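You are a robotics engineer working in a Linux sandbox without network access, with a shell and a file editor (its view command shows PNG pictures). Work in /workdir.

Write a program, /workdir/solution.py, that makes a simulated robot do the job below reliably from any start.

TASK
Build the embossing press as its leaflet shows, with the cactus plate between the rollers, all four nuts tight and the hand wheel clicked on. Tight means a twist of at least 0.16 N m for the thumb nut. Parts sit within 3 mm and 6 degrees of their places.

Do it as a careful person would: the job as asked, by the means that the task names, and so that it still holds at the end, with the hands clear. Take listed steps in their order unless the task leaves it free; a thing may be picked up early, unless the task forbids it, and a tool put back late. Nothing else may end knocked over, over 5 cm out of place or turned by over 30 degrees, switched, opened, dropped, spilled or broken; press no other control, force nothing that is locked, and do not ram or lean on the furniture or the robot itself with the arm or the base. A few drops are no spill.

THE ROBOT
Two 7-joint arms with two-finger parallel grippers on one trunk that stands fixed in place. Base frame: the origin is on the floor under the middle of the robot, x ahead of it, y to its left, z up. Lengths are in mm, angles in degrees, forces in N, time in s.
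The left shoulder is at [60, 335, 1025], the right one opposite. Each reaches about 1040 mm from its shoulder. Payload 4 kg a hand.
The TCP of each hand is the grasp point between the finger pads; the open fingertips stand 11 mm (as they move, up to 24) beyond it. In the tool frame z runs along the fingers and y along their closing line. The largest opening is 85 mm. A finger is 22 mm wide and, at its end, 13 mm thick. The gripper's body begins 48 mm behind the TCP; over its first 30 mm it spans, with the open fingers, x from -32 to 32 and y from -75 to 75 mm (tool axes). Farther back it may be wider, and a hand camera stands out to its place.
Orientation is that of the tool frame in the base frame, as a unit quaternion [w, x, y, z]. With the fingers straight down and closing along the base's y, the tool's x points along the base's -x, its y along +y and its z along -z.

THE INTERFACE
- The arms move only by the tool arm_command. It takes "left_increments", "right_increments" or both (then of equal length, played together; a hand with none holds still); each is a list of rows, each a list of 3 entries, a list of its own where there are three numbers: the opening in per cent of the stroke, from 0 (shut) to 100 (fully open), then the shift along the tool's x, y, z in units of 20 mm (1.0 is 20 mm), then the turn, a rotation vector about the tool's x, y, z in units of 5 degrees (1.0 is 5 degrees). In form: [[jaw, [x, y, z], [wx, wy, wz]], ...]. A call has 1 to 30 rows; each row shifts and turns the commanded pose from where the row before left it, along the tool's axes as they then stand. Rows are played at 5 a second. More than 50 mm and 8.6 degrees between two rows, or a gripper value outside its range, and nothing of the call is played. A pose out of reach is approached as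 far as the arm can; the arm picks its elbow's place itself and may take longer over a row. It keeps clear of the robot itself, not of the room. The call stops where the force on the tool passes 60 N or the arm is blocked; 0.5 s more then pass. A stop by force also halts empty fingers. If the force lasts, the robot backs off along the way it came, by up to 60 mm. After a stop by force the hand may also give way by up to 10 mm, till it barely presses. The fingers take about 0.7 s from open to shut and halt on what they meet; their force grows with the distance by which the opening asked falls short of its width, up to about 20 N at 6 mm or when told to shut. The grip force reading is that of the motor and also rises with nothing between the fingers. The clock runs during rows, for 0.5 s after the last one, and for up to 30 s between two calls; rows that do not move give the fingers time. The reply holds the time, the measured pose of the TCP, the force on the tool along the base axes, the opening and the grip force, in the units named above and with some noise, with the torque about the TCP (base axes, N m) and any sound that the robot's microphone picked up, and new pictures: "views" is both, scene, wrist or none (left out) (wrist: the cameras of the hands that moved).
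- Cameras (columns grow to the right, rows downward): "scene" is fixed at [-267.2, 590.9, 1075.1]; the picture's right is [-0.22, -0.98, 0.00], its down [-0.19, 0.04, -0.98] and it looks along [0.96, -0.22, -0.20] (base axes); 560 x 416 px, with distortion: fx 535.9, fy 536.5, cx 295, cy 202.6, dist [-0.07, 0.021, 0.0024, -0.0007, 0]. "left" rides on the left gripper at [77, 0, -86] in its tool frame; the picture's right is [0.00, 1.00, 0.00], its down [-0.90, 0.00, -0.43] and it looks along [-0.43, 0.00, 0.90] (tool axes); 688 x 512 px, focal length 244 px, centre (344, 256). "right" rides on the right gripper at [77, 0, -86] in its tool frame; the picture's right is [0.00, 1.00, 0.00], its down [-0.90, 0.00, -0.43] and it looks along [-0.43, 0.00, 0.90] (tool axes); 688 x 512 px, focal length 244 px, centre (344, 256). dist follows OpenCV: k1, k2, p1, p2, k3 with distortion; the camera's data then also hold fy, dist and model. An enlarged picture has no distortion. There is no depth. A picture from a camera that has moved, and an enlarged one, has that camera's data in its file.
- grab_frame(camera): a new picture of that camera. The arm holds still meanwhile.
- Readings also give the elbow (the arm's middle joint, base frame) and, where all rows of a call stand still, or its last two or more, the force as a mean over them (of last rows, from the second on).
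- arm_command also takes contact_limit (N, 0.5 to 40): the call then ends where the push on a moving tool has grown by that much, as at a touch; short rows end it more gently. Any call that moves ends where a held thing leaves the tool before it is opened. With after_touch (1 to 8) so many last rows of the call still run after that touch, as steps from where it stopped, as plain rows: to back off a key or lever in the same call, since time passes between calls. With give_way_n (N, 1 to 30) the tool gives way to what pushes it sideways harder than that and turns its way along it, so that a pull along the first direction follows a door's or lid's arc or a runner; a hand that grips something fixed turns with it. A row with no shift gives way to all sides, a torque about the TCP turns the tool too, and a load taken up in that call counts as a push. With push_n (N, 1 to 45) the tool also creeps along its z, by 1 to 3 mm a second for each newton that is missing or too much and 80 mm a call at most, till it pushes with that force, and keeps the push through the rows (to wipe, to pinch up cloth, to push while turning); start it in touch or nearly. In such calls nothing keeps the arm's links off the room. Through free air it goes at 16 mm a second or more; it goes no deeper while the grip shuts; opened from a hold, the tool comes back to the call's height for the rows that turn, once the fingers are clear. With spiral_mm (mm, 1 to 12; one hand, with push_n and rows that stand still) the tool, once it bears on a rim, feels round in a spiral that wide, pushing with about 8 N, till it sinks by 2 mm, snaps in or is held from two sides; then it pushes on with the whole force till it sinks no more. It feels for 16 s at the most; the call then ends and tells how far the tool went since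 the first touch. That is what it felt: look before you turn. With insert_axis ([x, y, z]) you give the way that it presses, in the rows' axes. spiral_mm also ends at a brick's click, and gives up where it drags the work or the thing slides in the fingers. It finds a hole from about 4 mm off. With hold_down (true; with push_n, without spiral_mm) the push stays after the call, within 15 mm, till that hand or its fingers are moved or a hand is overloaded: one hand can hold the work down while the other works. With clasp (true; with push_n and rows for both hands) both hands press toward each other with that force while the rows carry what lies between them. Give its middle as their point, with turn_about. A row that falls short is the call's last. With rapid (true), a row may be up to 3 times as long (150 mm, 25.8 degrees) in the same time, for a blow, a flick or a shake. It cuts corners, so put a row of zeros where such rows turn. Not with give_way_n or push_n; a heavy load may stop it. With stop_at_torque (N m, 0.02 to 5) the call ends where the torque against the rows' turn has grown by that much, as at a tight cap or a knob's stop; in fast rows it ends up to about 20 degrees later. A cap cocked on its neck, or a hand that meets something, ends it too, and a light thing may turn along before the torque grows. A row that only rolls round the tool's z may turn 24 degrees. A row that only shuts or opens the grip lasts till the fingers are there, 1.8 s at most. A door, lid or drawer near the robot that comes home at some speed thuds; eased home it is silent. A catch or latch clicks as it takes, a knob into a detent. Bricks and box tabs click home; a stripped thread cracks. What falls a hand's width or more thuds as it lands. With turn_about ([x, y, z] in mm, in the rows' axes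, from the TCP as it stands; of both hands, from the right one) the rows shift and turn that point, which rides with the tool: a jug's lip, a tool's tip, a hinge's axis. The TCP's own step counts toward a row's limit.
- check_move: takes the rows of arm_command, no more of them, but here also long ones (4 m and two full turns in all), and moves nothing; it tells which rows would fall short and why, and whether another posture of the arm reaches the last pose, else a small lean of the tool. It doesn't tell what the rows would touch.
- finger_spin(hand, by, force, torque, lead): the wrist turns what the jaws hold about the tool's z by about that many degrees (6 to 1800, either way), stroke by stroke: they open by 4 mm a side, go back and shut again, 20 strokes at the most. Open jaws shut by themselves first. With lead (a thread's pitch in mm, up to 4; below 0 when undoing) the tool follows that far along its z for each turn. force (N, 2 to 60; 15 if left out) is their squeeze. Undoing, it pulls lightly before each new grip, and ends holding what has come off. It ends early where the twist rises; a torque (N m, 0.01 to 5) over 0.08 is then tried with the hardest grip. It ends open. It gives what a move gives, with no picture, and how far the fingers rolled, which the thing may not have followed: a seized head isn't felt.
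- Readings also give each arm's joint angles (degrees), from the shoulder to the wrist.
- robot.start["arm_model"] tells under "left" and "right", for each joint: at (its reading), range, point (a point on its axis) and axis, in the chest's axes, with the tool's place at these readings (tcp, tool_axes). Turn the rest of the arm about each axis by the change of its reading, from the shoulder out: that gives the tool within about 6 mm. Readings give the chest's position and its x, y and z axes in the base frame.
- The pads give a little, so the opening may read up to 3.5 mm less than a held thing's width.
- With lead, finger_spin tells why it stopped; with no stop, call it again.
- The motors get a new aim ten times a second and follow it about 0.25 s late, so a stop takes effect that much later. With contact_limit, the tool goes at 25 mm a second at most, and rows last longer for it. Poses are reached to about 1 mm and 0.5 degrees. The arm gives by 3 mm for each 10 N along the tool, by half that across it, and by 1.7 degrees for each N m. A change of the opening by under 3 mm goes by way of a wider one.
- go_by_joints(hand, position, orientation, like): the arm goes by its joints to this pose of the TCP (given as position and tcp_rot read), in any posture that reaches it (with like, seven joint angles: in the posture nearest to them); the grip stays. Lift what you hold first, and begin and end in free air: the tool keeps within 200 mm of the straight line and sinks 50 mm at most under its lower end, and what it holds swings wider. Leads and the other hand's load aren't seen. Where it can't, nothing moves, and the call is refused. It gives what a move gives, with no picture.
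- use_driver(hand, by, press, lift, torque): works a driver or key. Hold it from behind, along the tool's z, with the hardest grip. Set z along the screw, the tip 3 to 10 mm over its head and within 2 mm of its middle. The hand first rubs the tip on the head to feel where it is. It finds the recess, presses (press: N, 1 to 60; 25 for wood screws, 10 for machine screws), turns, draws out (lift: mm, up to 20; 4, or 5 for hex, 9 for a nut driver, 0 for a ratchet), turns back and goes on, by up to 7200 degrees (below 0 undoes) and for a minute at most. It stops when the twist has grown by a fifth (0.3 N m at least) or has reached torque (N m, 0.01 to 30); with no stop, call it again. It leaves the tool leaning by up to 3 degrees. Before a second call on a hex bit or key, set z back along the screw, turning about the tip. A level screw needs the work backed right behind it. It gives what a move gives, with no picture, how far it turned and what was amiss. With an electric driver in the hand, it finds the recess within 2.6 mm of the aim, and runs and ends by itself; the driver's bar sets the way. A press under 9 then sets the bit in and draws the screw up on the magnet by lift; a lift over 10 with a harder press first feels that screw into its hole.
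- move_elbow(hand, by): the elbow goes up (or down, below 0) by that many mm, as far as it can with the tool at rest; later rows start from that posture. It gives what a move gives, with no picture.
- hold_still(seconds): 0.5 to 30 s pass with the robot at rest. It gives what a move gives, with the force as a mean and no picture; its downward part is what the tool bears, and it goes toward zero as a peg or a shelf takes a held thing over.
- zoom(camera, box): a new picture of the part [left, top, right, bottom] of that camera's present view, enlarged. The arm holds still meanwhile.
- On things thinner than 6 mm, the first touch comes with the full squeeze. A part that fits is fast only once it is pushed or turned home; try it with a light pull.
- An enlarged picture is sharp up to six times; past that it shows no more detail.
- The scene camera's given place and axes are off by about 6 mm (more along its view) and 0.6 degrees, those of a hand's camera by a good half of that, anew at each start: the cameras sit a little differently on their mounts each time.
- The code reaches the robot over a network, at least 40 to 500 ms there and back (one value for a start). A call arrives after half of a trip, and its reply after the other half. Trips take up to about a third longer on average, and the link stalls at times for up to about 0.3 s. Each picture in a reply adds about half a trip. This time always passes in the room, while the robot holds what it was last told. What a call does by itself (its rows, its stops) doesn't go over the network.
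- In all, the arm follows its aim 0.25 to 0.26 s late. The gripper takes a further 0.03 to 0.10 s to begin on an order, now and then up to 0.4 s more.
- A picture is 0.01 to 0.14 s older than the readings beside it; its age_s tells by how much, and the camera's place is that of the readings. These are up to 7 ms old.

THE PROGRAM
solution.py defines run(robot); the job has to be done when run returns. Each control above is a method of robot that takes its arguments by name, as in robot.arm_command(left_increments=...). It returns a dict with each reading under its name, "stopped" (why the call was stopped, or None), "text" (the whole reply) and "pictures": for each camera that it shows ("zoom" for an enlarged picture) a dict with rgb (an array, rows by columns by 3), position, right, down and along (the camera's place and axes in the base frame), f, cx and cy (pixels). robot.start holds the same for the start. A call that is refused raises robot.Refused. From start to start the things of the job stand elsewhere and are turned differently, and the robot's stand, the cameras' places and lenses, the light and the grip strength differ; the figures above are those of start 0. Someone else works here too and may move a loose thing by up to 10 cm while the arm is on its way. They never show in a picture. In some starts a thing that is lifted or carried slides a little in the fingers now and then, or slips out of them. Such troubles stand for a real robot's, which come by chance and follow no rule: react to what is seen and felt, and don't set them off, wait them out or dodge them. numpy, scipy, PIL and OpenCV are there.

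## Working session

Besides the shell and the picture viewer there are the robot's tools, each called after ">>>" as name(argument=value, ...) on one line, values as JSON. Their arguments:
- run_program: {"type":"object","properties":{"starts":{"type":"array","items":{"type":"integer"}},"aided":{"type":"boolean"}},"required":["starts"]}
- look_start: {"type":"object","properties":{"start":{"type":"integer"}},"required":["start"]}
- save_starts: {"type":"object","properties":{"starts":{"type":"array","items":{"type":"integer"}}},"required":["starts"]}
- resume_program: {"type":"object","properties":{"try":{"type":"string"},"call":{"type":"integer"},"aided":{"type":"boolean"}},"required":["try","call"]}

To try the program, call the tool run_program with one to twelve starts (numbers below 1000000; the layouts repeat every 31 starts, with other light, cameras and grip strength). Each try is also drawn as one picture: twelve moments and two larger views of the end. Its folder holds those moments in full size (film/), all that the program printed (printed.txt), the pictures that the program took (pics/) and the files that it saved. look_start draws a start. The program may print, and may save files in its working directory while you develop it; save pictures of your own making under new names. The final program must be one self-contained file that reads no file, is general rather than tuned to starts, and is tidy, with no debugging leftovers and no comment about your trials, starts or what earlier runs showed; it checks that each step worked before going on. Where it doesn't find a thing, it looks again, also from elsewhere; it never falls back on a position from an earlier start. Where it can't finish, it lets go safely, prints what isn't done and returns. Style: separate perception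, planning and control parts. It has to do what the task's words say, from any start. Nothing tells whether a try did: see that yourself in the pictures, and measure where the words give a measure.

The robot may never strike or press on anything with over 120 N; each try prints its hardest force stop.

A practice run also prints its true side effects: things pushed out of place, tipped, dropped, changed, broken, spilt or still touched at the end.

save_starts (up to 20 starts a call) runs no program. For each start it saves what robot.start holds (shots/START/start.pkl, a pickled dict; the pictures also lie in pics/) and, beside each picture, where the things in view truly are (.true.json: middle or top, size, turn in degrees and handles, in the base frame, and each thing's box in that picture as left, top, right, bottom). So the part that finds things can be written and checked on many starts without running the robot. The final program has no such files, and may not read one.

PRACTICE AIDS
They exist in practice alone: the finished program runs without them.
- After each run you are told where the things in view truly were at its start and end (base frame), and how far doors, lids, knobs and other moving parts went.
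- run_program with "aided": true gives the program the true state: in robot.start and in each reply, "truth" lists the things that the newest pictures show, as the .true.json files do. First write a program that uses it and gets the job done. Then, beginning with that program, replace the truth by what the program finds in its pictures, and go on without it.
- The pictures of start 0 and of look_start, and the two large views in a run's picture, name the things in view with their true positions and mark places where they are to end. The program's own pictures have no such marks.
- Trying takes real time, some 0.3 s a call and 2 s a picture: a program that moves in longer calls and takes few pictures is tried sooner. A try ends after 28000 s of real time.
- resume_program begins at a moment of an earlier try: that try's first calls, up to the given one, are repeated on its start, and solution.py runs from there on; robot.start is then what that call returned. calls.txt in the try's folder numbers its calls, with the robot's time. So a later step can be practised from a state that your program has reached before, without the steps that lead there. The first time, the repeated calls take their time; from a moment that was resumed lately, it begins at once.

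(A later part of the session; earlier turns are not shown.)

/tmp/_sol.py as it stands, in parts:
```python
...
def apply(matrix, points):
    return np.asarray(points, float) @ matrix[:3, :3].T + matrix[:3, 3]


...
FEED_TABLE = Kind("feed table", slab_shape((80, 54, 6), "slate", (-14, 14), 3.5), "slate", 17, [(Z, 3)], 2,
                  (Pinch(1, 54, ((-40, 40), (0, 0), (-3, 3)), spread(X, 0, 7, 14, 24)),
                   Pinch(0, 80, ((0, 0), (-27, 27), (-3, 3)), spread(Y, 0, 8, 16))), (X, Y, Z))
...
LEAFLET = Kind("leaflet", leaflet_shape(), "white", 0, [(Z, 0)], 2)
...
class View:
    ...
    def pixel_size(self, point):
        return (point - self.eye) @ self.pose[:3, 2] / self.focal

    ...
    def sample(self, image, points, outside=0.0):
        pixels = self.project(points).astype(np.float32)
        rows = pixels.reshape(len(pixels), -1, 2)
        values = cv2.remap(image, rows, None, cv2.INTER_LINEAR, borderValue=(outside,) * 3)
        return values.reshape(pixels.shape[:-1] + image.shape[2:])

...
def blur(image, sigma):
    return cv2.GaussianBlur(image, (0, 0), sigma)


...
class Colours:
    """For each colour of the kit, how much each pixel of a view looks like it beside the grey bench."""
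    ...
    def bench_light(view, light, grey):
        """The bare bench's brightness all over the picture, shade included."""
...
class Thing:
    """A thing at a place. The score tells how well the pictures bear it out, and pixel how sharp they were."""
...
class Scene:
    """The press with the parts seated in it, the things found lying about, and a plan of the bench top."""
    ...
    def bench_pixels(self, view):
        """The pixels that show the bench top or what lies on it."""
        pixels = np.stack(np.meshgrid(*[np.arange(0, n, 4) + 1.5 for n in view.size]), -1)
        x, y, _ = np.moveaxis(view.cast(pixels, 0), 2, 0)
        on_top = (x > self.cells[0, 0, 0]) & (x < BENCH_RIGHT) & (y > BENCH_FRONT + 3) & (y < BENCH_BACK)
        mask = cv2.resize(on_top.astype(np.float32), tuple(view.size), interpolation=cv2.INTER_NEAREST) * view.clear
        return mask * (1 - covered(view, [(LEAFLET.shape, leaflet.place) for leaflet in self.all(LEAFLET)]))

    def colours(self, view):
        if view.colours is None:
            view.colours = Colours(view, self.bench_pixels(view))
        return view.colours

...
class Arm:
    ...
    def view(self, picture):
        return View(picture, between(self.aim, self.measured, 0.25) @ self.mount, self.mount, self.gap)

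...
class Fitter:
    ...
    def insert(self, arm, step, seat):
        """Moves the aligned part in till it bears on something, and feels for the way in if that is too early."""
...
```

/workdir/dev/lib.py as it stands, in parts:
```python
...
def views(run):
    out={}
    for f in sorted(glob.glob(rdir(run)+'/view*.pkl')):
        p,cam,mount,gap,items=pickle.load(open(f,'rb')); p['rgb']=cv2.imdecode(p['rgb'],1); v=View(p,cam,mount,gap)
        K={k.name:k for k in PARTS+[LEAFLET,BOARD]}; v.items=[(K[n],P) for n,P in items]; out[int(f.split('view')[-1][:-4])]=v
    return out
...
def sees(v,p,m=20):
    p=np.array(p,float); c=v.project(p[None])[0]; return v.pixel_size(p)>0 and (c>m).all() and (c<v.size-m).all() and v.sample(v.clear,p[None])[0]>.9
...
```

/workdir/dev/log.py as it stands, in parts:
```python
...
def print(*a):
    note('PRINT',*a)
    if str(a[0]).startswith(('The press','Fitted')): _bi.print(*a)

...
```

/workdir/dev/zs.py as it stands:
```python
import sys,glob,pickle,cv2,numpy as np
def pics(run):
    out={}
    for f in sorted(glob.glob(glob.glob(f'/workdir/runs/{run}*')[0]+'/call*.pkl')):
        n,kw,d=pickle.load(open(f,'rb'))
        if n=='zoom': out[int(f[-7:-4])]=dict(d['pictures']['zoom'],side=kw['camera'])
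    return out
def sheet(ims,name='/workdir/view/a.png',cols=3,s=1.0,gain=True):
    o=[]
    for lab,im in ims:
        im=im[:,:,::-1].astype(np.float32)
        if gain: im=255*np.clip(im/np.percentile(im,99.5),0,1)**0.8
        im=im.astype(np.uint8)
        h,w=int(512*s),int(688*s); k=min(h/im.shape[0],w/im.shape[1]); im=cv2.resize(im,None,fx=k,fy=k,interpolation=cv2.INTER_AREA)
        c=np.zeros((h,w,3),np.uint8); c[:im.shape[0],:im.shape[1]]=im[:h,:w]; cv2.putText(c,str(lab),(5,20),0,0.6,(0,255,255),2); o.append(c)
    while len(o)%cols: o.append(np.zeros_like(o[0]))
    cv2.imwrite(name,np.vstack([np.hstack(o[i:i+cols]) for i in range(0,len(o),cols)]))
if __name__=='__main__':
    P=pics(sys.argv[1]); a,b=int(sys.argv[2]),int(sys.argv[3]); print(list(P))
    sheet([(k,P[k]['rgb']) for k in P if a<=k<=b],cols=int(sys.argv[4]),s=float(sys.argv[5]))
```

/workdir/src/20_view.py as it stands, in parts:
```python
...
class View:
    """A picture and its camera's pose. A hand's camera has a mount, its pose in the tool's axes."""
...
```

View /workdir/view/a.png

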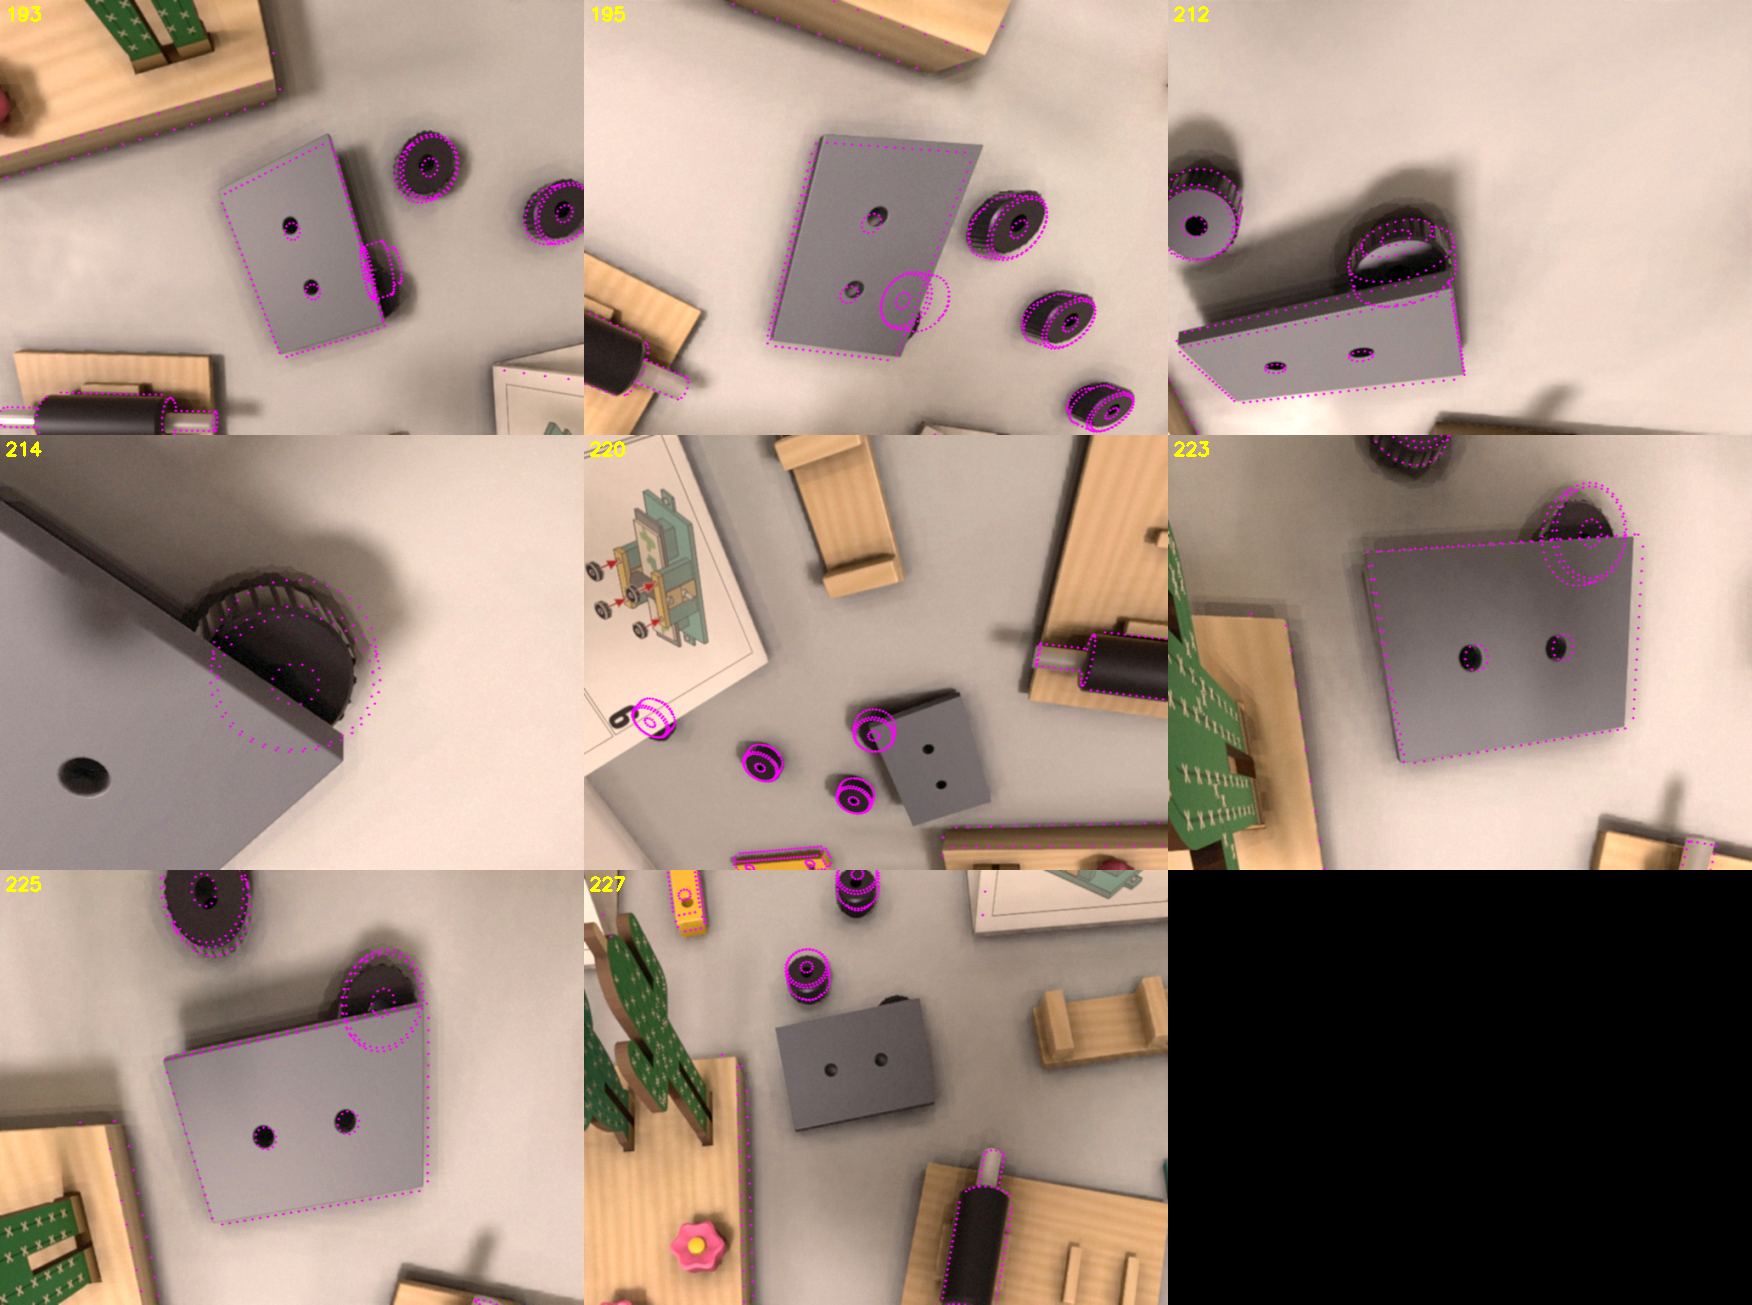

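```bash
cd /workdir && export OMP_NUM_THREADS=1 OPENBLAS_NUM_THREADS=1; cat > /tmp/col.py <<'E'
import sys; sys.path.insert(0,'/workdir/dev')
from lib import *
def feats(view,bench):
    log = np.log(blur(view.rgb.astype(np.float32), 1.0) + 4)
    red, blue, light = log[..., 0] - log[..., 1], log[..., 2] - log[..., 1], log[..., 1]
    grey = (abs(red) < 0.11) & (abs(blue) < 0.11) & (bench > 0); n=grey.sum()/max(1,(bench>0).sum())
    if grey.sum() < 2000: grey = view.clear > 0
    plain = grey & (light >= np.percentile(light[grey][::7], 40))
    r0,b0=np.median(red[plain][::7]), np.median(blue[plain][::7])
    red, blue = red - r0, blue - b0
    light = light - Colours.bench_light(view, light, grey & (abs(blue - red) < 0.06))
    return np.dstack([red,blue,light]),(n,r0,b0)
for run in sys.argv[1:]:
    V=views(run); sc=Scene()
    for i,v in V.items():
        sc.things=[Thing(k,P) for k,P in v.items if k is LEAFLET]
        for k,P in v.items:
            if k is FEED_TABLE and P[2,3]<30 and sees(v,P[:3,3],60) and v.pixel_size(P[:3,3])>.2:
                f,g=feats(v,sc.bench_pixels(v)); pts=apply(P,[(x,y,3*np.sign(P[2,2])) for x in(-28,-20,0,20,28) for y in(-15,15)])
                m=np.median([v.sample(f[...,c],pts) for c in range(3)],1) if 0 else [float(np.median(v.sample(np.ascontiguousarray(f[...,c]),pts))) for c in range(3)]
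                print(run,i,'r %.2f b %.2f l %.2f'%tuple(m),'grey %.2f %.2f %.2f'%g,'mask %.2f'%np.median(v.sample(sc.colours(v).masks['slate'],pts)),P[:3,3].round()); break
E
python3 /tmp/col.py 025_start132 | head -30
```

```text
025_start132 193 r -0.00 b 0.06 l -0.13 grey 0.09 0.10 -0.08 mask 0.17 [-282.   77.    9.]
025_start132 195 r 0.00 b 0.02 l -0.02 grey 0.13 0.10 -0.02 mask 0.00 [-282.   77.    9.]
025_start132 197 r 0.00 b 0.01 l -0.03 grey 0.13 0.11 -0.05 mask 0.00 [-284.   77.   12.]
025_start132 199 r -0.00 b 0.01 l -0.03 grey 0.31 0.10 -0.02 mask 0.00 [-284.   77.   12.]
025_start132 205 r -0.00 b 0.03 l -0.02 grey 0.09 0.10 -0.05 mask 0.00 [-283.   76.   14.]
025_start132 207 r -0.01 b 0.07 l -0.19 grey 0.08 0.10 -0.08 mask 0.62 [-283.   76.   14.]
025_start132 209 r 0.00 b 0.00 l -0.00 grey 0.18 0.09 -0.02 mask 0.00 [-285.   77.   12.]
025_start132 212 r -0.02 b 0.07 l -0.38 grey 0.00 0.12 -0.08 mask 1.00 [-285.   77.   12.]
025_start132 223 r 0.02 b -0.01 l -0.26 grey 0.09 0.10 -0.02 mask 0.00 [-283.   77.   13.]
025_start132 225 r 0.00 b 0.02 l -0.01 grey 0.13 0.10 -0.03 mask 0.00 [-283.   77.   13.]
025_start132 229 r -0.01 b 0.07 l -0.51 grey 0.10 0.10 -0.09 mask 1.00 [-285.   76.   11.]
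025_start132 231 r -0.00 b 0.00 l -0.01 grey 0.09 0.10 -0.02 mask 0.00 [-285.   76.   11.]
025_start132 235 r 0.00 b 0.02 l -0.03 grey 0.13 0.10 -0.02 mask 0.00 [-285.   76.   12.]
025_start132 237 r 0.01 b -0.00 l 0.00 grey 0.13 0.10 -0.02 mask 0.00 [-285.   76.   12.]
025_start132 245 r 0.00 b 0.01 l -0.02 grey 0.14 0.10 -0.02 mask 0.00 [-284.   78.   12.]
025_start132 247 r 0.00 b 0.08 l -0.15 grey 0.08 0.10 -0.10 mask 0.23 [-284.   78.   12.]
025_start132 251 r -0.00 b 0.06 l -0.06 grey 0.13 0.10 -0.07 mask 0.00 [-281.   77.    3.]
025_start132 253 r 0.01 b 0.02 l -0.02 grey 0.09 0.10 -0.02 mask 0.00 [-281.   77.    3.]
025_start132 257 r 0.00 b 0.00 l -0.01 grey 0.14 0.10 -0.02 mask 0.00 [-287.   75.   11.]
025_start132 261 r -0.00 b 0.00 l 0.00 grey 0.11 0.10 -0.02 mask 0.00 [-287.   75.   11.]
025_start132 266 r 0.03 b 0.06 l -0.96 grey 0.02 0.11 -0.10 mask 0.24 [-282.   76.    3.]
025_start132 268 r 0.03 b 0.05 l -0.73 grey 0.01 0.11 -0.10 mask 0.00 [-282.   76.    3.]
025_start132 273 r 0.00 b -0.00 l -0.02 grey 0.13 0.10 -0.02 mask 0.00 [-287.   74.   11.]
025_start132 276 r -0.00 b 0.00 l 0.00 grey 0.11 0.10 -0.02 mask 0.00 [-287.   74.   11.]
025_start132 281 r 0.02 b 0.06 l -0.84 grey 0.02 0.11 -0.10 mask 0.32 [-282.   76.    3.]
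025_start132 283 r 0.03 b 0.03 l -0.82 grey 0.01 0.11 -0.10 mask 0.00 [-282.   76.    3.]
025_start132 288 r -0.00 b 0.00 l 0.02 grey 0.14 0.10 -0.02 mask 0.00 [-287.   75.   11.]
025_start132 291 r -0.00 b 0.00 l 0.01 grey 0.11 0.10 -0.02 mask 0.00 [-287.   75.   11.]
```

```bash
cd /workdir && export OMP_NUM_THREADS=1 OPENBLAS_NUM_THREADS=1; cat > /tmp/col2.py <<'E'
import sys; sys.path.insert(0,'/workdir/dev')
from lib import *
out=[]
for r in sorted(glob.glob('/workdir/runs/02[1234]_start*')):
    fs=sorted(glob.glob(r+'/view*.pkl'))[5:9]; res=[]
    for f in fs:
        p,cam,mount,gap,items=pickle.load(open(f,'rb')); p['rgb']=cv2.imdecode(p['rgb'],1); v=View(p,cam,mount,gap)
        log=np.log(blur(v.rgb.astype(np.float32),1.0)+4); red,blue=log[...,0]-log[...,1],log[...,2]-log[...,1]; b=Scene().bench_pixels(v)>0
        g=b&(abs(red)<.2)&(abs(blue)<.2); res.append((np.median(red[g]),np.median(blue[g]),np.median(v.rgb[g][:,1])))
    if res: out.append((os.path.basename(r)[9:],*np.median(res,0).round(2)))
print(' | '.join('%s %.2f %.2f %.0f'%o for o in out))
E
python3 /tmp/col2.py; sed -n 205,245p src/20_view.py
```

```text
100 -0.01 0.01 102 | 101 -0.03 -0.01 102 | 102 0.04 -0.02 86 | 103 0.01 -0.02 100 | 104 0.01 -0.03 96 | 93 -0.01 0.04 90 | 94 0.04 -0.06 86 | 95 -0.04 -0.01 88 | 96 -0.05 0.03 104 | 97 -0.01 -0.01 90 | 98 -0.02 0.01 104 | 99 -0.00 0.01 98 | 100 -0.01 0.01 103 | 104 0.01 -0.03 96 | 105 0.03 -0.02 96 | 106 -0.03 0.04 115 | 107 -0.01 -0.02 97 | 108 -0.01 -0.02 114 | 109 0.02 -0.03 114 | 110 0.04 -0.05 96 | 111 0.02 -0.03 116 | 112 -0.01 0.03 119 | 113 0.01 0.02 82 | 114 0.07 -0.05 89 | 115 -0.01 -0.02 94 | 116 -0.04 0.01 104 | 117 0.03 -0.07 110 | 118 0.03 -0.05 102 | 119 -0.09 0.09 104 | 120 -0.06 0.03 90 | 121 0.02 -0.04 98 | 122 0.01 -0.02 104 |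 123 -0.04 0.03 87 | 125 0.06 0.00 91 | 126 0.05 0.01 91 | 127 -0.01 0.02 111 | 124 0.02 0.02 107 | 128 0.00 -0.00 96 | 129 0.01 0.00 110 | 130 0.00 -0.01 93 | 131 0.05 -0.04 109 | 132 0.13 -0.10 76 | 141 0.06 -0.06 116 | 144 0.01 -0.01 114 | 152 -0.08 0.06 96 | 153 0.01 -0.03 100 | 154 0.01 0.03 110 | 158 0.05 -0.03 91
def teal_pixels(view):
    red, green, blue = np.moveaxis(view.log, 2, 0)
    return ((green - red > 0.22) & (blue - red > 0.15) & (green - blue > -0.15)).astype(np.float32)


def find_frame(views, base):
    """The rough pose of the press's frame, with its front toward the robot's base, or None."""
    cell = 5.0
    xs, ys = np.meshgrid(np.arange(100, 1150, cell), np.arange(-900, 900, cell), indexing="ij")
    layers = []
    for height in (8, 35):
        points = apply(base, np.stack([xs, ys, np.full_like(xs, BENCH_HEIGHT + height)], -1))
        teal = sum(view.sample(teal_pixels(view) * view.clear, points) for view in views)
        seen = sum(view.sample(view.clear, points) for view in views)
        layers.append(((teal - 2 * (seen - teal)) / np.maximum(seen, 1.5)).astype(np.float32))
    u, v = (np.indices((51, 51)) - 25) * cell
    best = (0.25, None)
    for yaw in range(0, 180, 3):
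        x, y = abs(rotation(-yaw * Z)[:2, :2] @ [u.ravel(), v.ravel()]).reshape(2, 51, 51)
        sections = [(x < 100) & (y < 50), (x > 36) & (x < 80) & (y < 14) | (x > 10) & (x < 42) & (abs(y - 40) < 6)]
        score = sum(share * cv2.filter2D(layer, -1, section / section.sum())
                    for share, layer, section in zip((0.7, 0.3), layers, sections))
        peak = np.unravel_index(score.argmax(), score.shape)
        if score[peak] > best[0]:
            best = (score[peak], shift(xs[peak], ys[peak], BENCH_HEIGHT) @ turn(Z, yaw))
    place = best[1]
    if place is None:
        return None
    if place[:2, 1] @ place[:2, 3] < 0:
        place = place @ turn(Z, 180)
    fits = [fit(FRAME, base @ place @ turn(Z, yaw), [view], (10, 5, 3, 2), ON_BENCH) for yaw in (-3, 0, 3) for view in views]
    return max(fits, key=lambda found: found.support * min(found.count, 300)).place


PRESS_SLACK = (2.5, 2.5, 0.6, 0.1, 0.1, 0.4)
SEAT_SLACK = (2, 2, 1, 2, 2, 2)
JUST_TAKEN = (2.5, 0.6, 0.7, 0.7, 0.5, 0.7)
CARRIED = (0.5, 0.3, 0.5, 0.3, 0.3, 0.3)
SLID = (2.0, 0.4, 12.0, 0.7, 8.0, 0.7)
```

```bash
cd /workdir; ls; wc -l src/*; cat /tmp/col.py; grep -n "class Colours" -A70 src/30_scene.py
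```

```text
dev
pics
runs
shots
solution.py
src
start0
view
   224 src/00_geometry.py
   268 src/10_models.py
   260 src/20_view.py
   495 src/30_scene.py
   252 src/40_planning.py
   450 src/50_grips.py
   152 src/60_arm.py
   201 src/65_lookout.py
   418 src/70_job.py
  2720 total
import sys; sys.path.insert(0,'/workdir/dev')
from lib import *
def feats(view,bench):
    log = np.log(blur(view.rgb.astype(np.float32), 1.0) + 4)
    red, blue, light = log[..., 0] - log[..., 1], log[..., 2] - log[..., 1], log[..., 1]
    grey = (abs(red) < 0.11) & (abs(blue) < 0.11) & (bench > 0); n=grey.sum()/max(1,(bench>0).sum())
    if grey.sum() < 2000: grey = view.clear > 0
    plain = grey & (light >= np.percentile(light[grey][::7], 40))
    r0,b0=np.median(red[plain][::7]), np.median(blue[plain][::7])
    red, blue = red - r0, blue - b0
    light = light - Colours.bench_light(view, light, grey & (abs(blue - red) < 0.06))
    return np.dstack([red,blue,light]),(n,r0,b0)
for run in sys.argv[1:]:
    V=views(run); sc=Scene()
    for i,v in V.items():
        sc.things=[Thing(k,P) for k,P in v.items if k is LEAFLET]
        for k,P in v.items:
            if k is FEED_TABLE and P[2,3]<30 and sees(v,P[:3,3],60) and v.pixel_size(P[:3,3])>.2:
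                f,g=feats(v,sc.bench_pixels(v)); pts=apply(P,[(x,y,3*np.sign(P[2,2])) for x in(-28,-20,0,20,28) for y in(-15,15)])
                m=np.median([v.sample(f[...,c],pts) for c in range(3)],1) if 0 else [float(np.median(v.sample(np.ascontiguousarray(f[...,c]),pts))) for c in range(3)]
                print(run,i,'r %.2f b %.2f l %.2f'%tuple(m),'grey %.2f %.2f %.2f'%g,'mask %.2f'%np.median(v.sample(sc.colours(v).masks['slate'],pts)),P[:3,3].round()); break
32:class Colours:
33-    """For each colour of the kit, how much each pixel of a view looks like it beside the grey bench."""
34-
35-    def __init__(self, view, bench):
36-        log = np.log(blur(view.rgb.astype(np.float32), 1.0) + 4)
37-        red, blue, light = log[..., 0] - log[..., 1], log[..., 2] - log[..., 1], log[..., 1]
38-        grey = (abs(red) < 0.11) & (abs(blue) < 0.11) & (bench > 0)
39-        if grey.sum() < 2000:
40-            grey = view.clear > 0
41-        plain = grey & (light >= np.percentile(light[grey][::7], 40))
42-        red, blue = red - np.median(red[plain][::7]), blue - np.median(blue[plain][::7])
43-        light = light - self.bench_light(view, light, grey & (abs(blue - red) < 0.06))
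44-        tint = np.maximum(abs(red), abs(blue))
45-        self.green = ramp(np.maximum(red, blue), -0.08, -0.16)
46-        self.masks = {
47-            "gold": ramp(blue, -0.33, -0.45) * ramp(red, 0.04, 0.1) * ramp(red, 0.62, 0.52),
48-            "wood": ramp(blue, -0.11, -0.17) * ramp(blue, -0.45, -0.35) * ramp(red, 0.09, 0.13) * ramp(red, 0.36, 0.28),
49-            "red": ramp(red, 0.4, 0.55) * ramp(blue, 0.1, 0.0) * ramp(blue, -0.5, -0.35),
50-            "black": ramp(light, -0.75, -1.05) * ramp(tint, 0.3, 0.2),
51-            "slate": ramp(light, -0.1, -0.25) * ramp(light, -1.2, -0.95) * ramp(blue - red, 0.02, 0.07) * ramp(tint, 0.2, 0.15),
52-            "steel": ramp(light, -0.9, -0.6) * ramp(tint, 0.16, 0.11),
53-            "bare": ramp(abs(light), 0.45, 0.3) * ramp(tint, 0.09, 0.06),
54-            "cream": np.maximum(ramp(light + 3 * (red - blue), 0.25, 0.4) * ramp(tint, 0.19, 0.15), self.green),
55-        }
56-        dx, dy = (cv2.Sobel(view.log, cv2.CV_32F, *order) / 8 for order in ((1, 0), (0, 1)))
57-        xx, yy, xy = (np.einsum("ijk,ijk->ij", a, b) for a, b in ((dx, dx), (dy, dy), (dx, dy)))
58-        self.grain = np.dstack([xx - yy, 2 * xy]) / (xx + yy + 0.03 ** 2)[..., None]
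59-
60-    @staticmethod
61-    def bench_light(view, light, grey):
62-        """The bare bench's brightness all over the picture, shade included."""
63-        cell = 16
64-        small = np.where(grey, light, np.nan)[cell // 2::cell, cell // 2::cell]
65-        reach = int(np.clip(65 / view.bench_pixel / cell, 3, 14))
66-        padded = np.pad(small, reach, constant_values=np.nan)
67-        windows = np.sort(np.lib.stride_tricks.sliding_window_view(padded, (2 * reach + 1,) * 2)
68-                          .reshape(*small.shape, -1), axis=2)
69-        counts = np.isfinite(windows).sum(2, keepdims=True)
70-        local = np.take_along_axis(windows, (0.6 * counts).astype(int), 2)[..., 0]
71-        local = np.where(counts[..., 0] > 5, local, np.median(light[grey] if grey.any() else light))
72-        return cv2.resize(blur(local.astype(np.float32), 1.0), tuple(view.size))
73-
74-
75-def find_leaflets(views):
76-    """The leaflets in their row at the back, found by the step from grey to white at their feet and sides."""
77-    def evidence(height, inside, *outside):
78-        """For each cell, how clearly the paper begins at a height on a leaflet that has its foot there."""
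79-        steps = []
80-        for view in views:
81-            points = feet + (0, 0.577 * height, height)
82-            light = [view.sample(view.log, points + offset, np.nan).min(2) for offset in (inside, *outside)]
83-            step = ramp(light[0] - np.max(light[1:], 0), 0.03, 0.22) - 0.3
84-            steps.append(np.where(view.sample(view.clear, points) > 0.9, step, np.nan))
85-        return np.nansum(steps, 0) / np.maximum(np.isfinite(steps).sum(0), 1)
86-
87-    cell, half = 3.0, 70
88-    xs, ys = np.meshgrid(np.arange(-1100, 600, cell), np.arange(125, 230, cell))
89-    feet = np.stack([xs, ys, 0 * xs], -1)
90-    score = 2 * cv2.blur(evidence(0, 3 * Y, -3 * Y, -12 * Y), (2 * half + 1, 1))
91-    for sign, height in itertools.product(SIGNS, range(10, 90, 15)):
92-        score += np.roll(evidence(height, 4 * sign * X, -4 * sign * X, -9 * sign * X), sign * half, axis=1) / 6
93-    score[xs + half * cell > BENCH_RIGHT] = 0
94-    leaflets = []
95-    while score.max() > 0.3:
96-        peak = np.unravel_index(score.argmax(), score.shape)
97-        edges = max((fit(LEAFLET.shape, pose(feet[peak]) @ turn(Z, yaw), views, (8, 5, 3), (5, 4, 0.1, 0.1, 0.1, 2))
98-                     for yaw in (0, -3, 3)), key=lambda found: found.support)
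99-        note("   leaflet", show(edges.place), score[peak], edges.support)
100-        leaflets += [edges.place] if edges.support > 0.55 else []
101-        score[(abs(xs - xs[peak]) < 2 * half * cell) | (ys > ys[peak] + 12)] = 0
102-    return leaflets
```

```bash
cd /workdir; sed -n 1,31p src/30_scene.py; sed -n 103,495p src/30_scene.py
```

```text
# ======================================================================================
# Perception: what lies where
# ======================================================================================

def ramp(values, low, high):
    return np.clip((values - low) / (high - low), 0, 1).astype(np.float32)


def blur(image, sigma):
    return cv2.GaussianBlur(image, (0, 0), sigma)


def grown(mask, pixels):
    return cv2.dilate(mask, np.ones((2 * round(pixels) + 1,) * 2, np.uint8))


def depth_within(mask):
    return cv2.distanceTransform(np.asarray(mask, np.uint8), cv2.DIST_L2, 3)


def opened(mask, radius):
    """What is left of a mask when all that is thinner than a disc is taken away."""
    return depth_within(depth_within(mask) < radius) <= radius


def closed(mask, radius):
    return ~opened(~mask, radius)




def resting_turns(kind, rest):
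    """The orientations in which to look for a thing that rests in a certain way."""
    low, high = kind.headings
    if kind.round_axis is not None and abs(kind.round_axis @ rest) > 0.5:
        high = low + 1
    elif kind is PLATE or any(abs(axis @ rest) > 0.5 for axis in kind.flips):
        high = low + 180
    step = float(np.clip(400 / kind.radius, 3, 15))
    return [rotation(a * Z) @ upright(rest) for a in np.arange(low, high, step)]


def match(kind, view, layers, seed, height, turns):
    """Slides the thing's outline, at each orientation, over the picture round a pixel.

    The layers hold the thing's colour and the direction of the picture's edges. Gives pairs of a
    score and a pose, the best first.
    """
    origin = view.cast(seed, height)
    scale = min(1.0, view.pixel_size(origin) / max(0.9, kind.radius / 36))
    half = int(1.2 * kind.radius / view.pixel_size(origin) * scale) + 5
    slide = half * 2 // 3
    side = 2 * (half + slide) + 1
    warp = np.array([[3 * scale, 0, 0], [0, 3 * scale, 0]], float)
    warp[:, 2] = 3 * (half + slide - seed * scale) + 1
    window = cv2.warpAffine(layers, warp, (3 * side,) * 2, borderValue=(0.45, 0, 0))
    window = cv2.resize(window, (side, side), interpolation=cv2.INTER_AREA)
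    window[..., 1:] = 2 * blur(window[..., 1:], 1.0)
    found = []
    for axes in turns:
        place = pose(origin, axes)
        polygons = [(polygon - seed) * scale + half for polygon in view.outline(kind.shape, place, kind.colour)]
        inside = paint(polygons, (2 * half + 1,) * 2)
        rim = (grown(inside, 4) - grown(inside, 1)) * (kind.colour != "steel")
        template = np.zeros((*inside.shape, 3), np.float32)
        template[..., 0] = 0.7 * inside / (inside.sum() + 1) - 0.3 * rim / (rim.sum() + 1)
        points, tangents = kind.shape.edges(apply(inverse(place), view.eye))
        pixels = view.project(apply(place, points))
        dx, dy = unit(view.project(apply(place, points + 0.1 * tangents)) - pixels).T
        u, v = np.clip(np.round((pixels - seed) * scale + half), 0, 2 * half).astype(int).T
        np.add.at(template[..., 1:], (v, u), np.stack([dy * dy - dx * dx, -2 * dx * dy], 1) * 0.6 / (len(u) + 1))
        _, score, _, peak = cv2.minMaxLoc(cv2.matchTemplate(window, template, cv2.TM_CCORR))
        found.append((score, pose(view.cast(seed + (np.array(peak) - slide) / scale, origin[2]), axes)))
    return sorted(found, key=lambda pair: -pair[0])


@dataclass(eq=False)
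class Thing:
    """A thing at a place. The score tells how well the pictures bear it out, and pixel how sharp they were."""
    kind: Kind
    place: np.ndarray
    score: float = 1.0
    pixel: float = 0.0
    failures: int = 0

    @property
    def position(self):
        return self.place[:3, 3]

    @property
    def cloud(self):
        return apply(self.place, self.kind.shape.cloud)

    @property
    def face(self):
        """The one of its axes, either way round, that points most nearly up."""
        return max((sign * axis for axis in self.place[:3, :3].T for sign in SIGNS), key=lambda axis: axis[2])

    @property
    def is_suspect(self):
        return self.failures >= 2

    def is_at(self, place, distance, degrees):
        apart = difference(self.kind.nearest(self.place, place), place)
        return apart[0] < distance and apart[1] < degrees

    def lies_on(self, other):
        """Whether a part of this thing is right above the other."""
        local = apply(inverse(other.place), self.cloud)
        below = apply(inverse(other.place), other.position - 1e4 * Z)
        return other.kind.shape.hides(local, below, margin=-1.0).sum() > 5 and self.position[2] > other.position[2]


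def by_score(thing):
    return thing.score


class Scene:
    """The press with the parts seated in it, the things found lying about, and a plan of the bench top."""

    PASSABLE, GOOD = 0.5, 0.72
    CELL = 3.0

    def __init__(self):
        self.seated = {}
        self.things = []
        xs, ys = np.meshgrid(np.arange(-490, BENCH_RIGHT, self.CELL), np.arange(BENCH_FRONT, BENCH_BACK, self.CELL))
        self.cells = np.stack([xs, ys, 0 * xs], -1)
        self.bare = np.zeros(xs.shape, bool)
        self.wood = np.zeros(xs.shape, bool)

    def all(self, kind):
        return [thing for thing in self.things if thing.kind is kind]

    def loose_parts(self, but=None):
        return [thing for thing in self.things if thing.kind in PARTS and thing is not but]

    def everything(self):
        return [*self.seated.values(), *self.things]

    def solids(self, without=()):
        return [(FRAME, np.eye(4))] + [(thing.kind.shape, thing.place) for thing in self.everything() if thing not in without]

    def solid_clouds(self, without=()):
        return [apply(place, shape.cloud) for shape, place in self.solids(without)]

    def clouds(self, without=()):
        """Points on all that stands on the bench. Where tall things haven't been found yet, they fill the room."""
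        clouds = self.solid_clouds(without)
        clouds += [self.cells[self.wood] + height * Z for height in (3, 11)]
        leaflets = [leaflet.position[0] for leaflet in self.all(LEAFLET)]
        unknown = [(UNKNOWN_LEFT, self.all(BOARD)), (UNKNOWN_BACK_LEFT, min(leaflets, default=0) < -400),
                   (UNKNOWN_BACK, max(leaflets, default=-400) > -400)]
        return clouds + [shape.cloud for shape, found in unknown if not found]

    def hidden(self, points, eye, without=()):
        """The share of the points that things hide from an eye."""
        hidden = np.zeros(len(points), bool)
        for shape, place in self.solids(without):
            if shape in (FRAME, LEAFLET.shape, BOARD.shape):
                hidden |= shape.hides(apply(inverse(place), points), apply(inverse(place), eye))
        return hidden.mean()

    def free_spots(self, radius, without=()):
        """Well-spaced points of bare bench with so much room round them, each with the room that it has."""
        free = np.pad(self.bare & ~self.wood, 1)
        for shape, place in self.solids(without):
            outline = cv2.convexHull(((apply(place, shape.corners) - self.cells[0, 0])[:, :2] / self.CELL + 1).astype(np.float32))
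            free &= paint([outline[:, 0]], free.shape[::-1]) == 0
        room = depth_within(free)[1:-1, 1:-1] * self.CELL
        spots = []
        while room.max() > radius:
            peak = np.unravel_index(room.argmax(), room.shape)
            spots.append((self.cells[peak], room[peak]))
            room[np.linalg.norm(self.cells - self.cells[peak], axis=2) < 30] = 0
        return spots

    def blockers(self, views, point, radius):
        """The solids that may hide something round a point."""
        def in_the_way(view, corners):
            pixels, reach = view.project(corners) - view.project(point), radius / view.pixel_size(point)
            return (pixels.max(0) > -reach).all() and (pixels.min(0) < reach).all()

        return [(shape, place) for shape, place in self.solids()
                if any(in_the_way(view, apply(place, shape.corners)) for view in views)]

    def bench_pixels(self, view):
        """The pixels that show the bench top or what lies on it."""
        pixels = np.stack(np.meshgrid(*[np.arange(0, n, 4) + 1.5 for n in view.size]), -1)
        x, y, _ = np.moveaxis(view.cast(pixels, 0), 2, 0)
        on_top = (x > self.cells[0, 0, 0]) & (x < BENCH_RIGHT) & (y > BENCH_FRONT + 3) & (y < BENCH_BACK)
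        mask = cv2.resize(on_top.astype(np.float32), tuple(view.size), interpolation=cv2.INTER_NEAREST) * view.clear
        return mask * (1 - covered(view, [(LEAFLET.shape, leaflet.place) for leaflet in self.all(LEAFLET)]))

    def colours(self, view):
        if view.colours is None:
            view.colours = Colours(view, self.bench_pixels(view))
        return view.colours

    def fill(self, kind, place, view, blockers):
        """How much of the thing's outline has its colour, and what share of it the view can show."""
        polygons = view.outline(kind.shape, place, kind.colour)
        low, high = np.vstack(polygons).min(0), np.vstack(polygons).max(0)
        stride = (high - low).max() / 24 + 1e-6
        rows, columns = np.nonzero(paint([(polygon - low) / stride for polygon in polygons], (25, 25)))
        points = view.cast(low + stride * np.stack([columns, rows], 1), place[2, 3])
        colour = view.sample(self.colours(view).masks[kind.colour], points)
        shown = view.sample(view.clear, points) > 0.9
        for shape, other in blockers:
            local = inverse(other)
            shown &= (colour > 0.5) | ~shape.hides(apply(local, points), apply(local, view.eye), margin=0.5)
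        return float(colour[shown].sum() / (shown.sum() + 1e-6)), float(shown.mean())

    def has_room(self, thing):
        """Whether a thing could be where it is without sinking into the bench or the press."""
        points = thing.cloud[::5]
        press = self.solids(self.things) if length(thing.position[:2]) < 130 + thing.kind.radius else []
        sunk = sum(shape.encloses(apply(inverse(place), points), 2).mean() for shape, place in press)
        return sunk < 0.08 and thing.kind.lowest(thing.place) > -2.5

    def rated(self, kind, guess, views, reaches, slack, blockers):
        result = fit(kind.shape, guess, views, reaches, slack, blockers=blockers)
        fills, shown = np.array([self.fill(kind, result.place, view, blockers) for view in views]).T
        fill = fills @ shown / (shown.sum() + 1e-6)
        thing = Thing(kind, result.place, pixel=views[0].pixel_size(result.place[:3, 3]))
        thing.score = result.support * min(1.0, fill / 0.75) * min(1.0, 0.5 + shown.max()) * self.has_room(thing)
        return thing

    def lying(self, kind, guess, views, blockers):
        """Fits a thing that rests in one of its usual ways, if the guess is near one."""
        rests = sorted(kind.rests, key=lambda rest: abs(guess[2, 3] - rest[1]))
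        for (up, height), same in itertools.product(rests, kind.symmetries):
            axis = (guess @ same)[:3, :3] @ up
            if angle(axis, Z) < 9 and abs(guess[2, 3] - height) < 4:
                start = pose(views[0].slide(guess[:3, 3], height), rotation(swing(axis, Z)) @ guess[:3, :3])
                return self.rated(kind, start, views, (max(3, kind.radius / 10), 2, 1), LEVEL, blockers)
        return None

    def leaning(self, kind, guess, views, blockers):
        """Fits a thing at any height and tilt near the guess."""
        reaches = (max(4, kind.radius / 9), 3, 1.5, 1)
        best = self.rated(kind, guess, views, reaches, FREE, blockers)
        axes = [unit(axis * [1, 1, 0]) for axis in kind.squared(guess)[:3, :3].T if abs(axis[2]) < 0.6]
        for degrees, enough in ((0, 0.88), (14, 0.88), (30, 0.82), (48, 0.78))[:2 + len(views)]:
            for lean in [sign * degrees * axis for axis in axes for sign in SIGNS] if degrees else [0 * Z]:
                if best.score > enough:
                    return best
                start = pose(guess[:3, 3], rotation(lean) @ guess[:3, :3])
                floor = start[2, 3] - kind.lowest(start) + (0 if degrees else 12)
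                start[:3, 3] = views[0].slide(start[:3, 3], max(floor, start[2, 3] * (kind.lowest(guess) > 25)))
                best = max(best, self.rated(kind, start, views, reaches, FREE, blockers), key=by_score)
        return best

    def locate(self, kind, guess, views, flat=None):
        """Fits a thing near a guess, as resting in a usual way unless the pictures speak against it."""
        blockers = self.blockers(views, guess[:3, 3], 1.3 * kind.radius)
        best = flat = flat or self.lying(kind, guess, views, blockers)
        if not flat or kind is not BOARD and flat.score < (0.93 if kind in (FEED_TABLE, PLATE, CAP_BAR) else 0.8):
            free = self.leaning(kind, flat.place if flat else guess, views, blockers)
            flat = max(filter(None, (flat, self.lying(kind, free.place, views, blockers))), key=by_score, default=None)
            best = flat if flat and flat.score > free.score - (0.05 if len(views) > 1 else 0.12) else free
        if kind.near_flip is not None:
            slack = LEVEL if best is flat else FREE
            flipped = self.rated(kind, kind.squared(best.place) @ turn(kind.near_flip, 180), views, (3, 2, 1), slack, blockers)
            bias = {NUT: 0.1, BLOCK: 0.05}.get(kind, 0) * round(best.place[2, 2])
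            best = flipped if flipped.score > best.score + bias else best
        best.place = moved(best.place, max(0.0, -kind.lowest(best.place)) * Z)
        return best

    def seeds(self, kind, view, anywhere):
        """Yields pixels near which an unknown thing of the kind may lie, with the layers for matching."""
        colours, pixel = self.colours(view), view.bench_pixel
        bench, tried = self.bench_pixels(view), np.zeros(view.size[::-1], np.uint8)
        known = None
        for _ in range(12):
            if known != len(self.things):
                known = len(self.things)
                alike = [(thing.kind.shape, thing.place) for thing in self.everything()
                         if kind.colour in thing.kind.shape.colours or thing.kind is BOARD and kind is not FEED_TABLE]
                free = bench * (1 - grown(covered(view, alike), 1.5 / pixel))
                colour = colours.masks[kind.colour] * free
                patches = colour > 0.5
                if kind is STEEL_ROLLER and anywhere:
                    patches &= closed(patches & (np.linalg.norm(colours.grain, axis=2) > 0.4), 16 / pixel)
                elif kind is STEEL_ROLLER:
                    patches &= closed(colours.masks["wood"] > 0.5, 20 / pixel)
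                patches = opened(closed(patches, (20 if kind is BOARD else 3) / pixel), kind.girth / 2 / pixel)
                if not patches.any():
                    return
                weight = cv2.blur(cv2.blur(patches.astype(np.float32), (round(kind.radius / pixel),) * 2), (9, 9)) * patches
                unknown = np.maximum(covered(view, self.solids()), 1 - view.clear) * (colour < 0.5)
                layers = np.dstack([colour + 0.45 * unknown, colours.grain * free[..., None]])
            _, strength, _, seed = cv2.minMaxLoc(weight * (1 - tried))
            if strength < 0.15:
                return
            cv2.circle(tried, seed, round(0.9 * kind.radius / pixel), 1, -1)
            yield np.array(seed, float), layers

    def search(self, kind, views, anywhere=False):
        """Adds the things of a kind that the first view shows and that aren't known yet.

        They are looked for on the bench and in their holders or, with anywhere, also on top of the press.
        """
        for seed, layers in self.seeds(kind, views[0], anywhere):
            floors = [floor for floor in PRESS_FLOORS if (abs(views[0].cast(seed, floor)[:2]) < (115, 70)).all()]
            found = [self.find_on(floor, kind, views, layers, seed) for floor in [0] + floors * anywhere]
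            best = max(filter(None, found), key=by_score, default=None)
            if best and best.score > 0.25:
                self.add(self.locate(kind, best.place, views, best))

    def find_on(self, floor, kind, views, layers, seed):
        """The best fit of a thing that rests on a floor at some height, near a pixel of the first view; or None."""
        best = None
        for up, height in kind.rests:
            found = match(kind, views[0], layers, seed, floor + height, resting_turns(kind, up))
            blockers = self.blockers(views, found[0][1][:3, 3], 1.3 * kind.radius)
            for score, guess in found[:2]:
                if score > max(0.6, found[0][0] - 0.04):
                    thing = (self.rated(kind, guess, views, (9, 5, 3, 1.5, 1), FREE, blockers) if floor
                             else self.lying(kind, guess, views, blockers))
                    best = thing if best is None or thing.score > best.score + 0.05 else best
            note("   seed", kind.name, seed, floor, round(found[0][0], 2), best and round(best.score, 2))
            if found[0][0] < 0.45 or best and best.score > self.GOOD:
                break
        return best

    def add(self, new):
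        """Enters a thing unless a better-founded one of its colour takes its room; worse ones are dropped."""
        rivals = [thing for thing in self.things if thing.kind.colour == new.kind.colour
                  and length(thing.position - new.position) < 0.9 * min(thing.kind.radius, new.kind.radius)]
        if new.score > self.PASSABLE and all(thing.score < new.score for thing in rivals):
            note("   new", new.kind.name, show(new.place), round(new.score, 2))
            self.things = [thing for thing in self.things if thing not in rivals] + [new]

    def review(self, thing, views):
        """Corrects a known thing by new views that show it well enough. A doubtful one is taken off the list
        and given back, so that a search may find something better there."""
        self.things.remove(thing)
        blockers = self.blockers(views, thing.position, 1.3 * thing.kind.radius)
        fills, shown = np.array([self.fill(thing.kind, thing.place, view, blockers) for view in views]).T
        sharper = views[0].pixel_size(thing.position) < 1.3 * thing.pixel
        if shown.min() > 0.6 and (sharper or fills.max() < 0.6 or thing.score < self.GOOD):
            again = self.locate(thing.kind, thing.place, views) if fills.max() > 0.3 else Thing(thing.kind, thing.place, 0.0)
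            note("   review", thing.kind.name, show(again.place), round(thing.score, 2), round(again.score, 2), fills)
            if len(views) > 1 or again.score > thing.score - 0.1 or again.score < 0.8 * self.PASSABLE:
                thing.place, thing.score, thing.pixel = again.place, again.score, again.pixel
            if thing.score < self.GOOD:
                return thing
        self.things.append(thing)
        return None

    def chart(self, views):
        """Enters in the plan where the views show bare bench and where a wooden holder."""
        wood, through = np.zeros((2, *self.wood.shape), bool)
        for view in views:
            masks = self.colours(view).masks
            bench = self.bench_pixels(view) * (1 - grown(covered(view, self.solids()), 2 / view.bench_pixel))
            seen = {name: opened(masks[name] * bench > 0.5, 2.5 / view.bench_pixel).astype(np.float32)
                    for name in ("bare", "wood")}
            self.bare |= view.sample(seen["bare"], self.cells) > 0.5
            wood |= view.sample(seen["wood"], self.cells + 8 * Z) > 0.5
            through |= view.sample(seen["bare"], self.cells + 5 * Z) > 0.5
        self.wood = (self.wood | wood) & ~through

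    def update(self, views, sought=None):
        """Checks the known parts against new views, drops those that have gone, and adds new ones.

        A kind that is sought is looked for first, and also where it isn't usually found. A thing that
        has failed again and again may be a false one, and doesn't keep others of its kind off the list.
        """
        for kind in sorted(PARTS, key=lambda kind: kind is not sought):
            doubtful = [self.review(thing, views) for thing in self.all(kind)]
            room = kind.count - sum(step.kind is kind for step in self.seated)
            room += sum(thing.is_suspect for thing in self.all(kind))
            if sum(thing.score > self.GOOD for thing in self.all(kind)) < room:
                self.search(kind, views, anywhere=kind is sought)
            for thing in filter(None, doubtful):
                self.add(thing)
            surplus = sorted(self.all(kind), key=lambda thing: -thing.score)[room:]
            self.things = [thing for thing in self.things if thing not in surplus]
        self.chart(views)

    def right_way_round(self, plate, views):
        """The plate's pose with the cacti's tops toward its +y: their arms are on that side of its middle line."""
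        u, v = np.meshgrid(np.arange(-84, 85.0), np.arange(-22, 23.0))
        points = apply(plate.place, np.stack([u, v, 0 * u + 3], -1))
        green = sum(view.sample(self.colours(view).green * view.clear, points) for view in views)
        arms = (abs(abs(u) - 80) < 3) | (abs(abs(u) - 54) < 3)
        balance = (green * arms * np.sign(v) * (abs(abs(v) - 7) < 5)).sum() / (green[arms].sum() + 1)
        note("plate balance", balance, green.sum())
        return plate.place if balance > 0 else plate.place @ turn(Z, 180)

    def recheck(self, thing, view):
        """Fits the thing to one more view, near its known place and at the known height and tilt."""
        slack = (4, 4, 0.3, 0.3, 0.3, 3)
        return fit(thing.kind.shape, thing.place, [view], (5, 2.5, 1), slack, blockers=self.solids([thing]))

    def press_offset(self, view, extra):
        """Where a view shows the press, which should be at the origin. extra are solids that may hide it."""
        found = fit(FRAME, np.eye(4), [view], (4, 2, 1), PRESS_SLACK, blockers=self.solids()[1:] + extra)
        note("press", show(found.place), found.support, found.count)
        return found.place if found.support > 0.35 and found.count >= 25 else np.eye(4)

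    def shows_seated(self, step, view):
        """Whether a view of the press shows a step's part in its seat; None where it shows too little of it."""
        seat = self.press_offset(view, [(step.kind.shape, step.seat)]) @ step.seat
        blockers = self.solids([self.seated.get(step)])
        seen = fit(step.kind.shape, seat, [view], (4, 2, 1), SEAT_SLACK, blockers=blockers)
        distance, degrees = difference(seat, seen.place)
        note("SEAT", step.name, show(inverse(seat) @ seen.place), seen.support, seen.count)
        return seen.support > 0.5 and distance < 5 and degrees < 7 if seen.count > 20 else None

    def measure_seated(self, step, views):
        """Corrects the place of a seated part that is free to slide, by views of the press. Gives the part."""
        part = self.seated[step]
        for view in views:
            view.pose = inverse(self.press_offset(view, [])) @ view.pose
        seen = fit(step.kind.shape, step.seat, views, (9, 5, 2.5, 1.5, 1), LEVEL, blockers=self.solids([part]))
        note("MEASURED", step.name, show(seen.place), seen.support, seen.count)
        if seen.support > 0.5:
            part.place, part.score = seen.place, seen.support
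        return part
```

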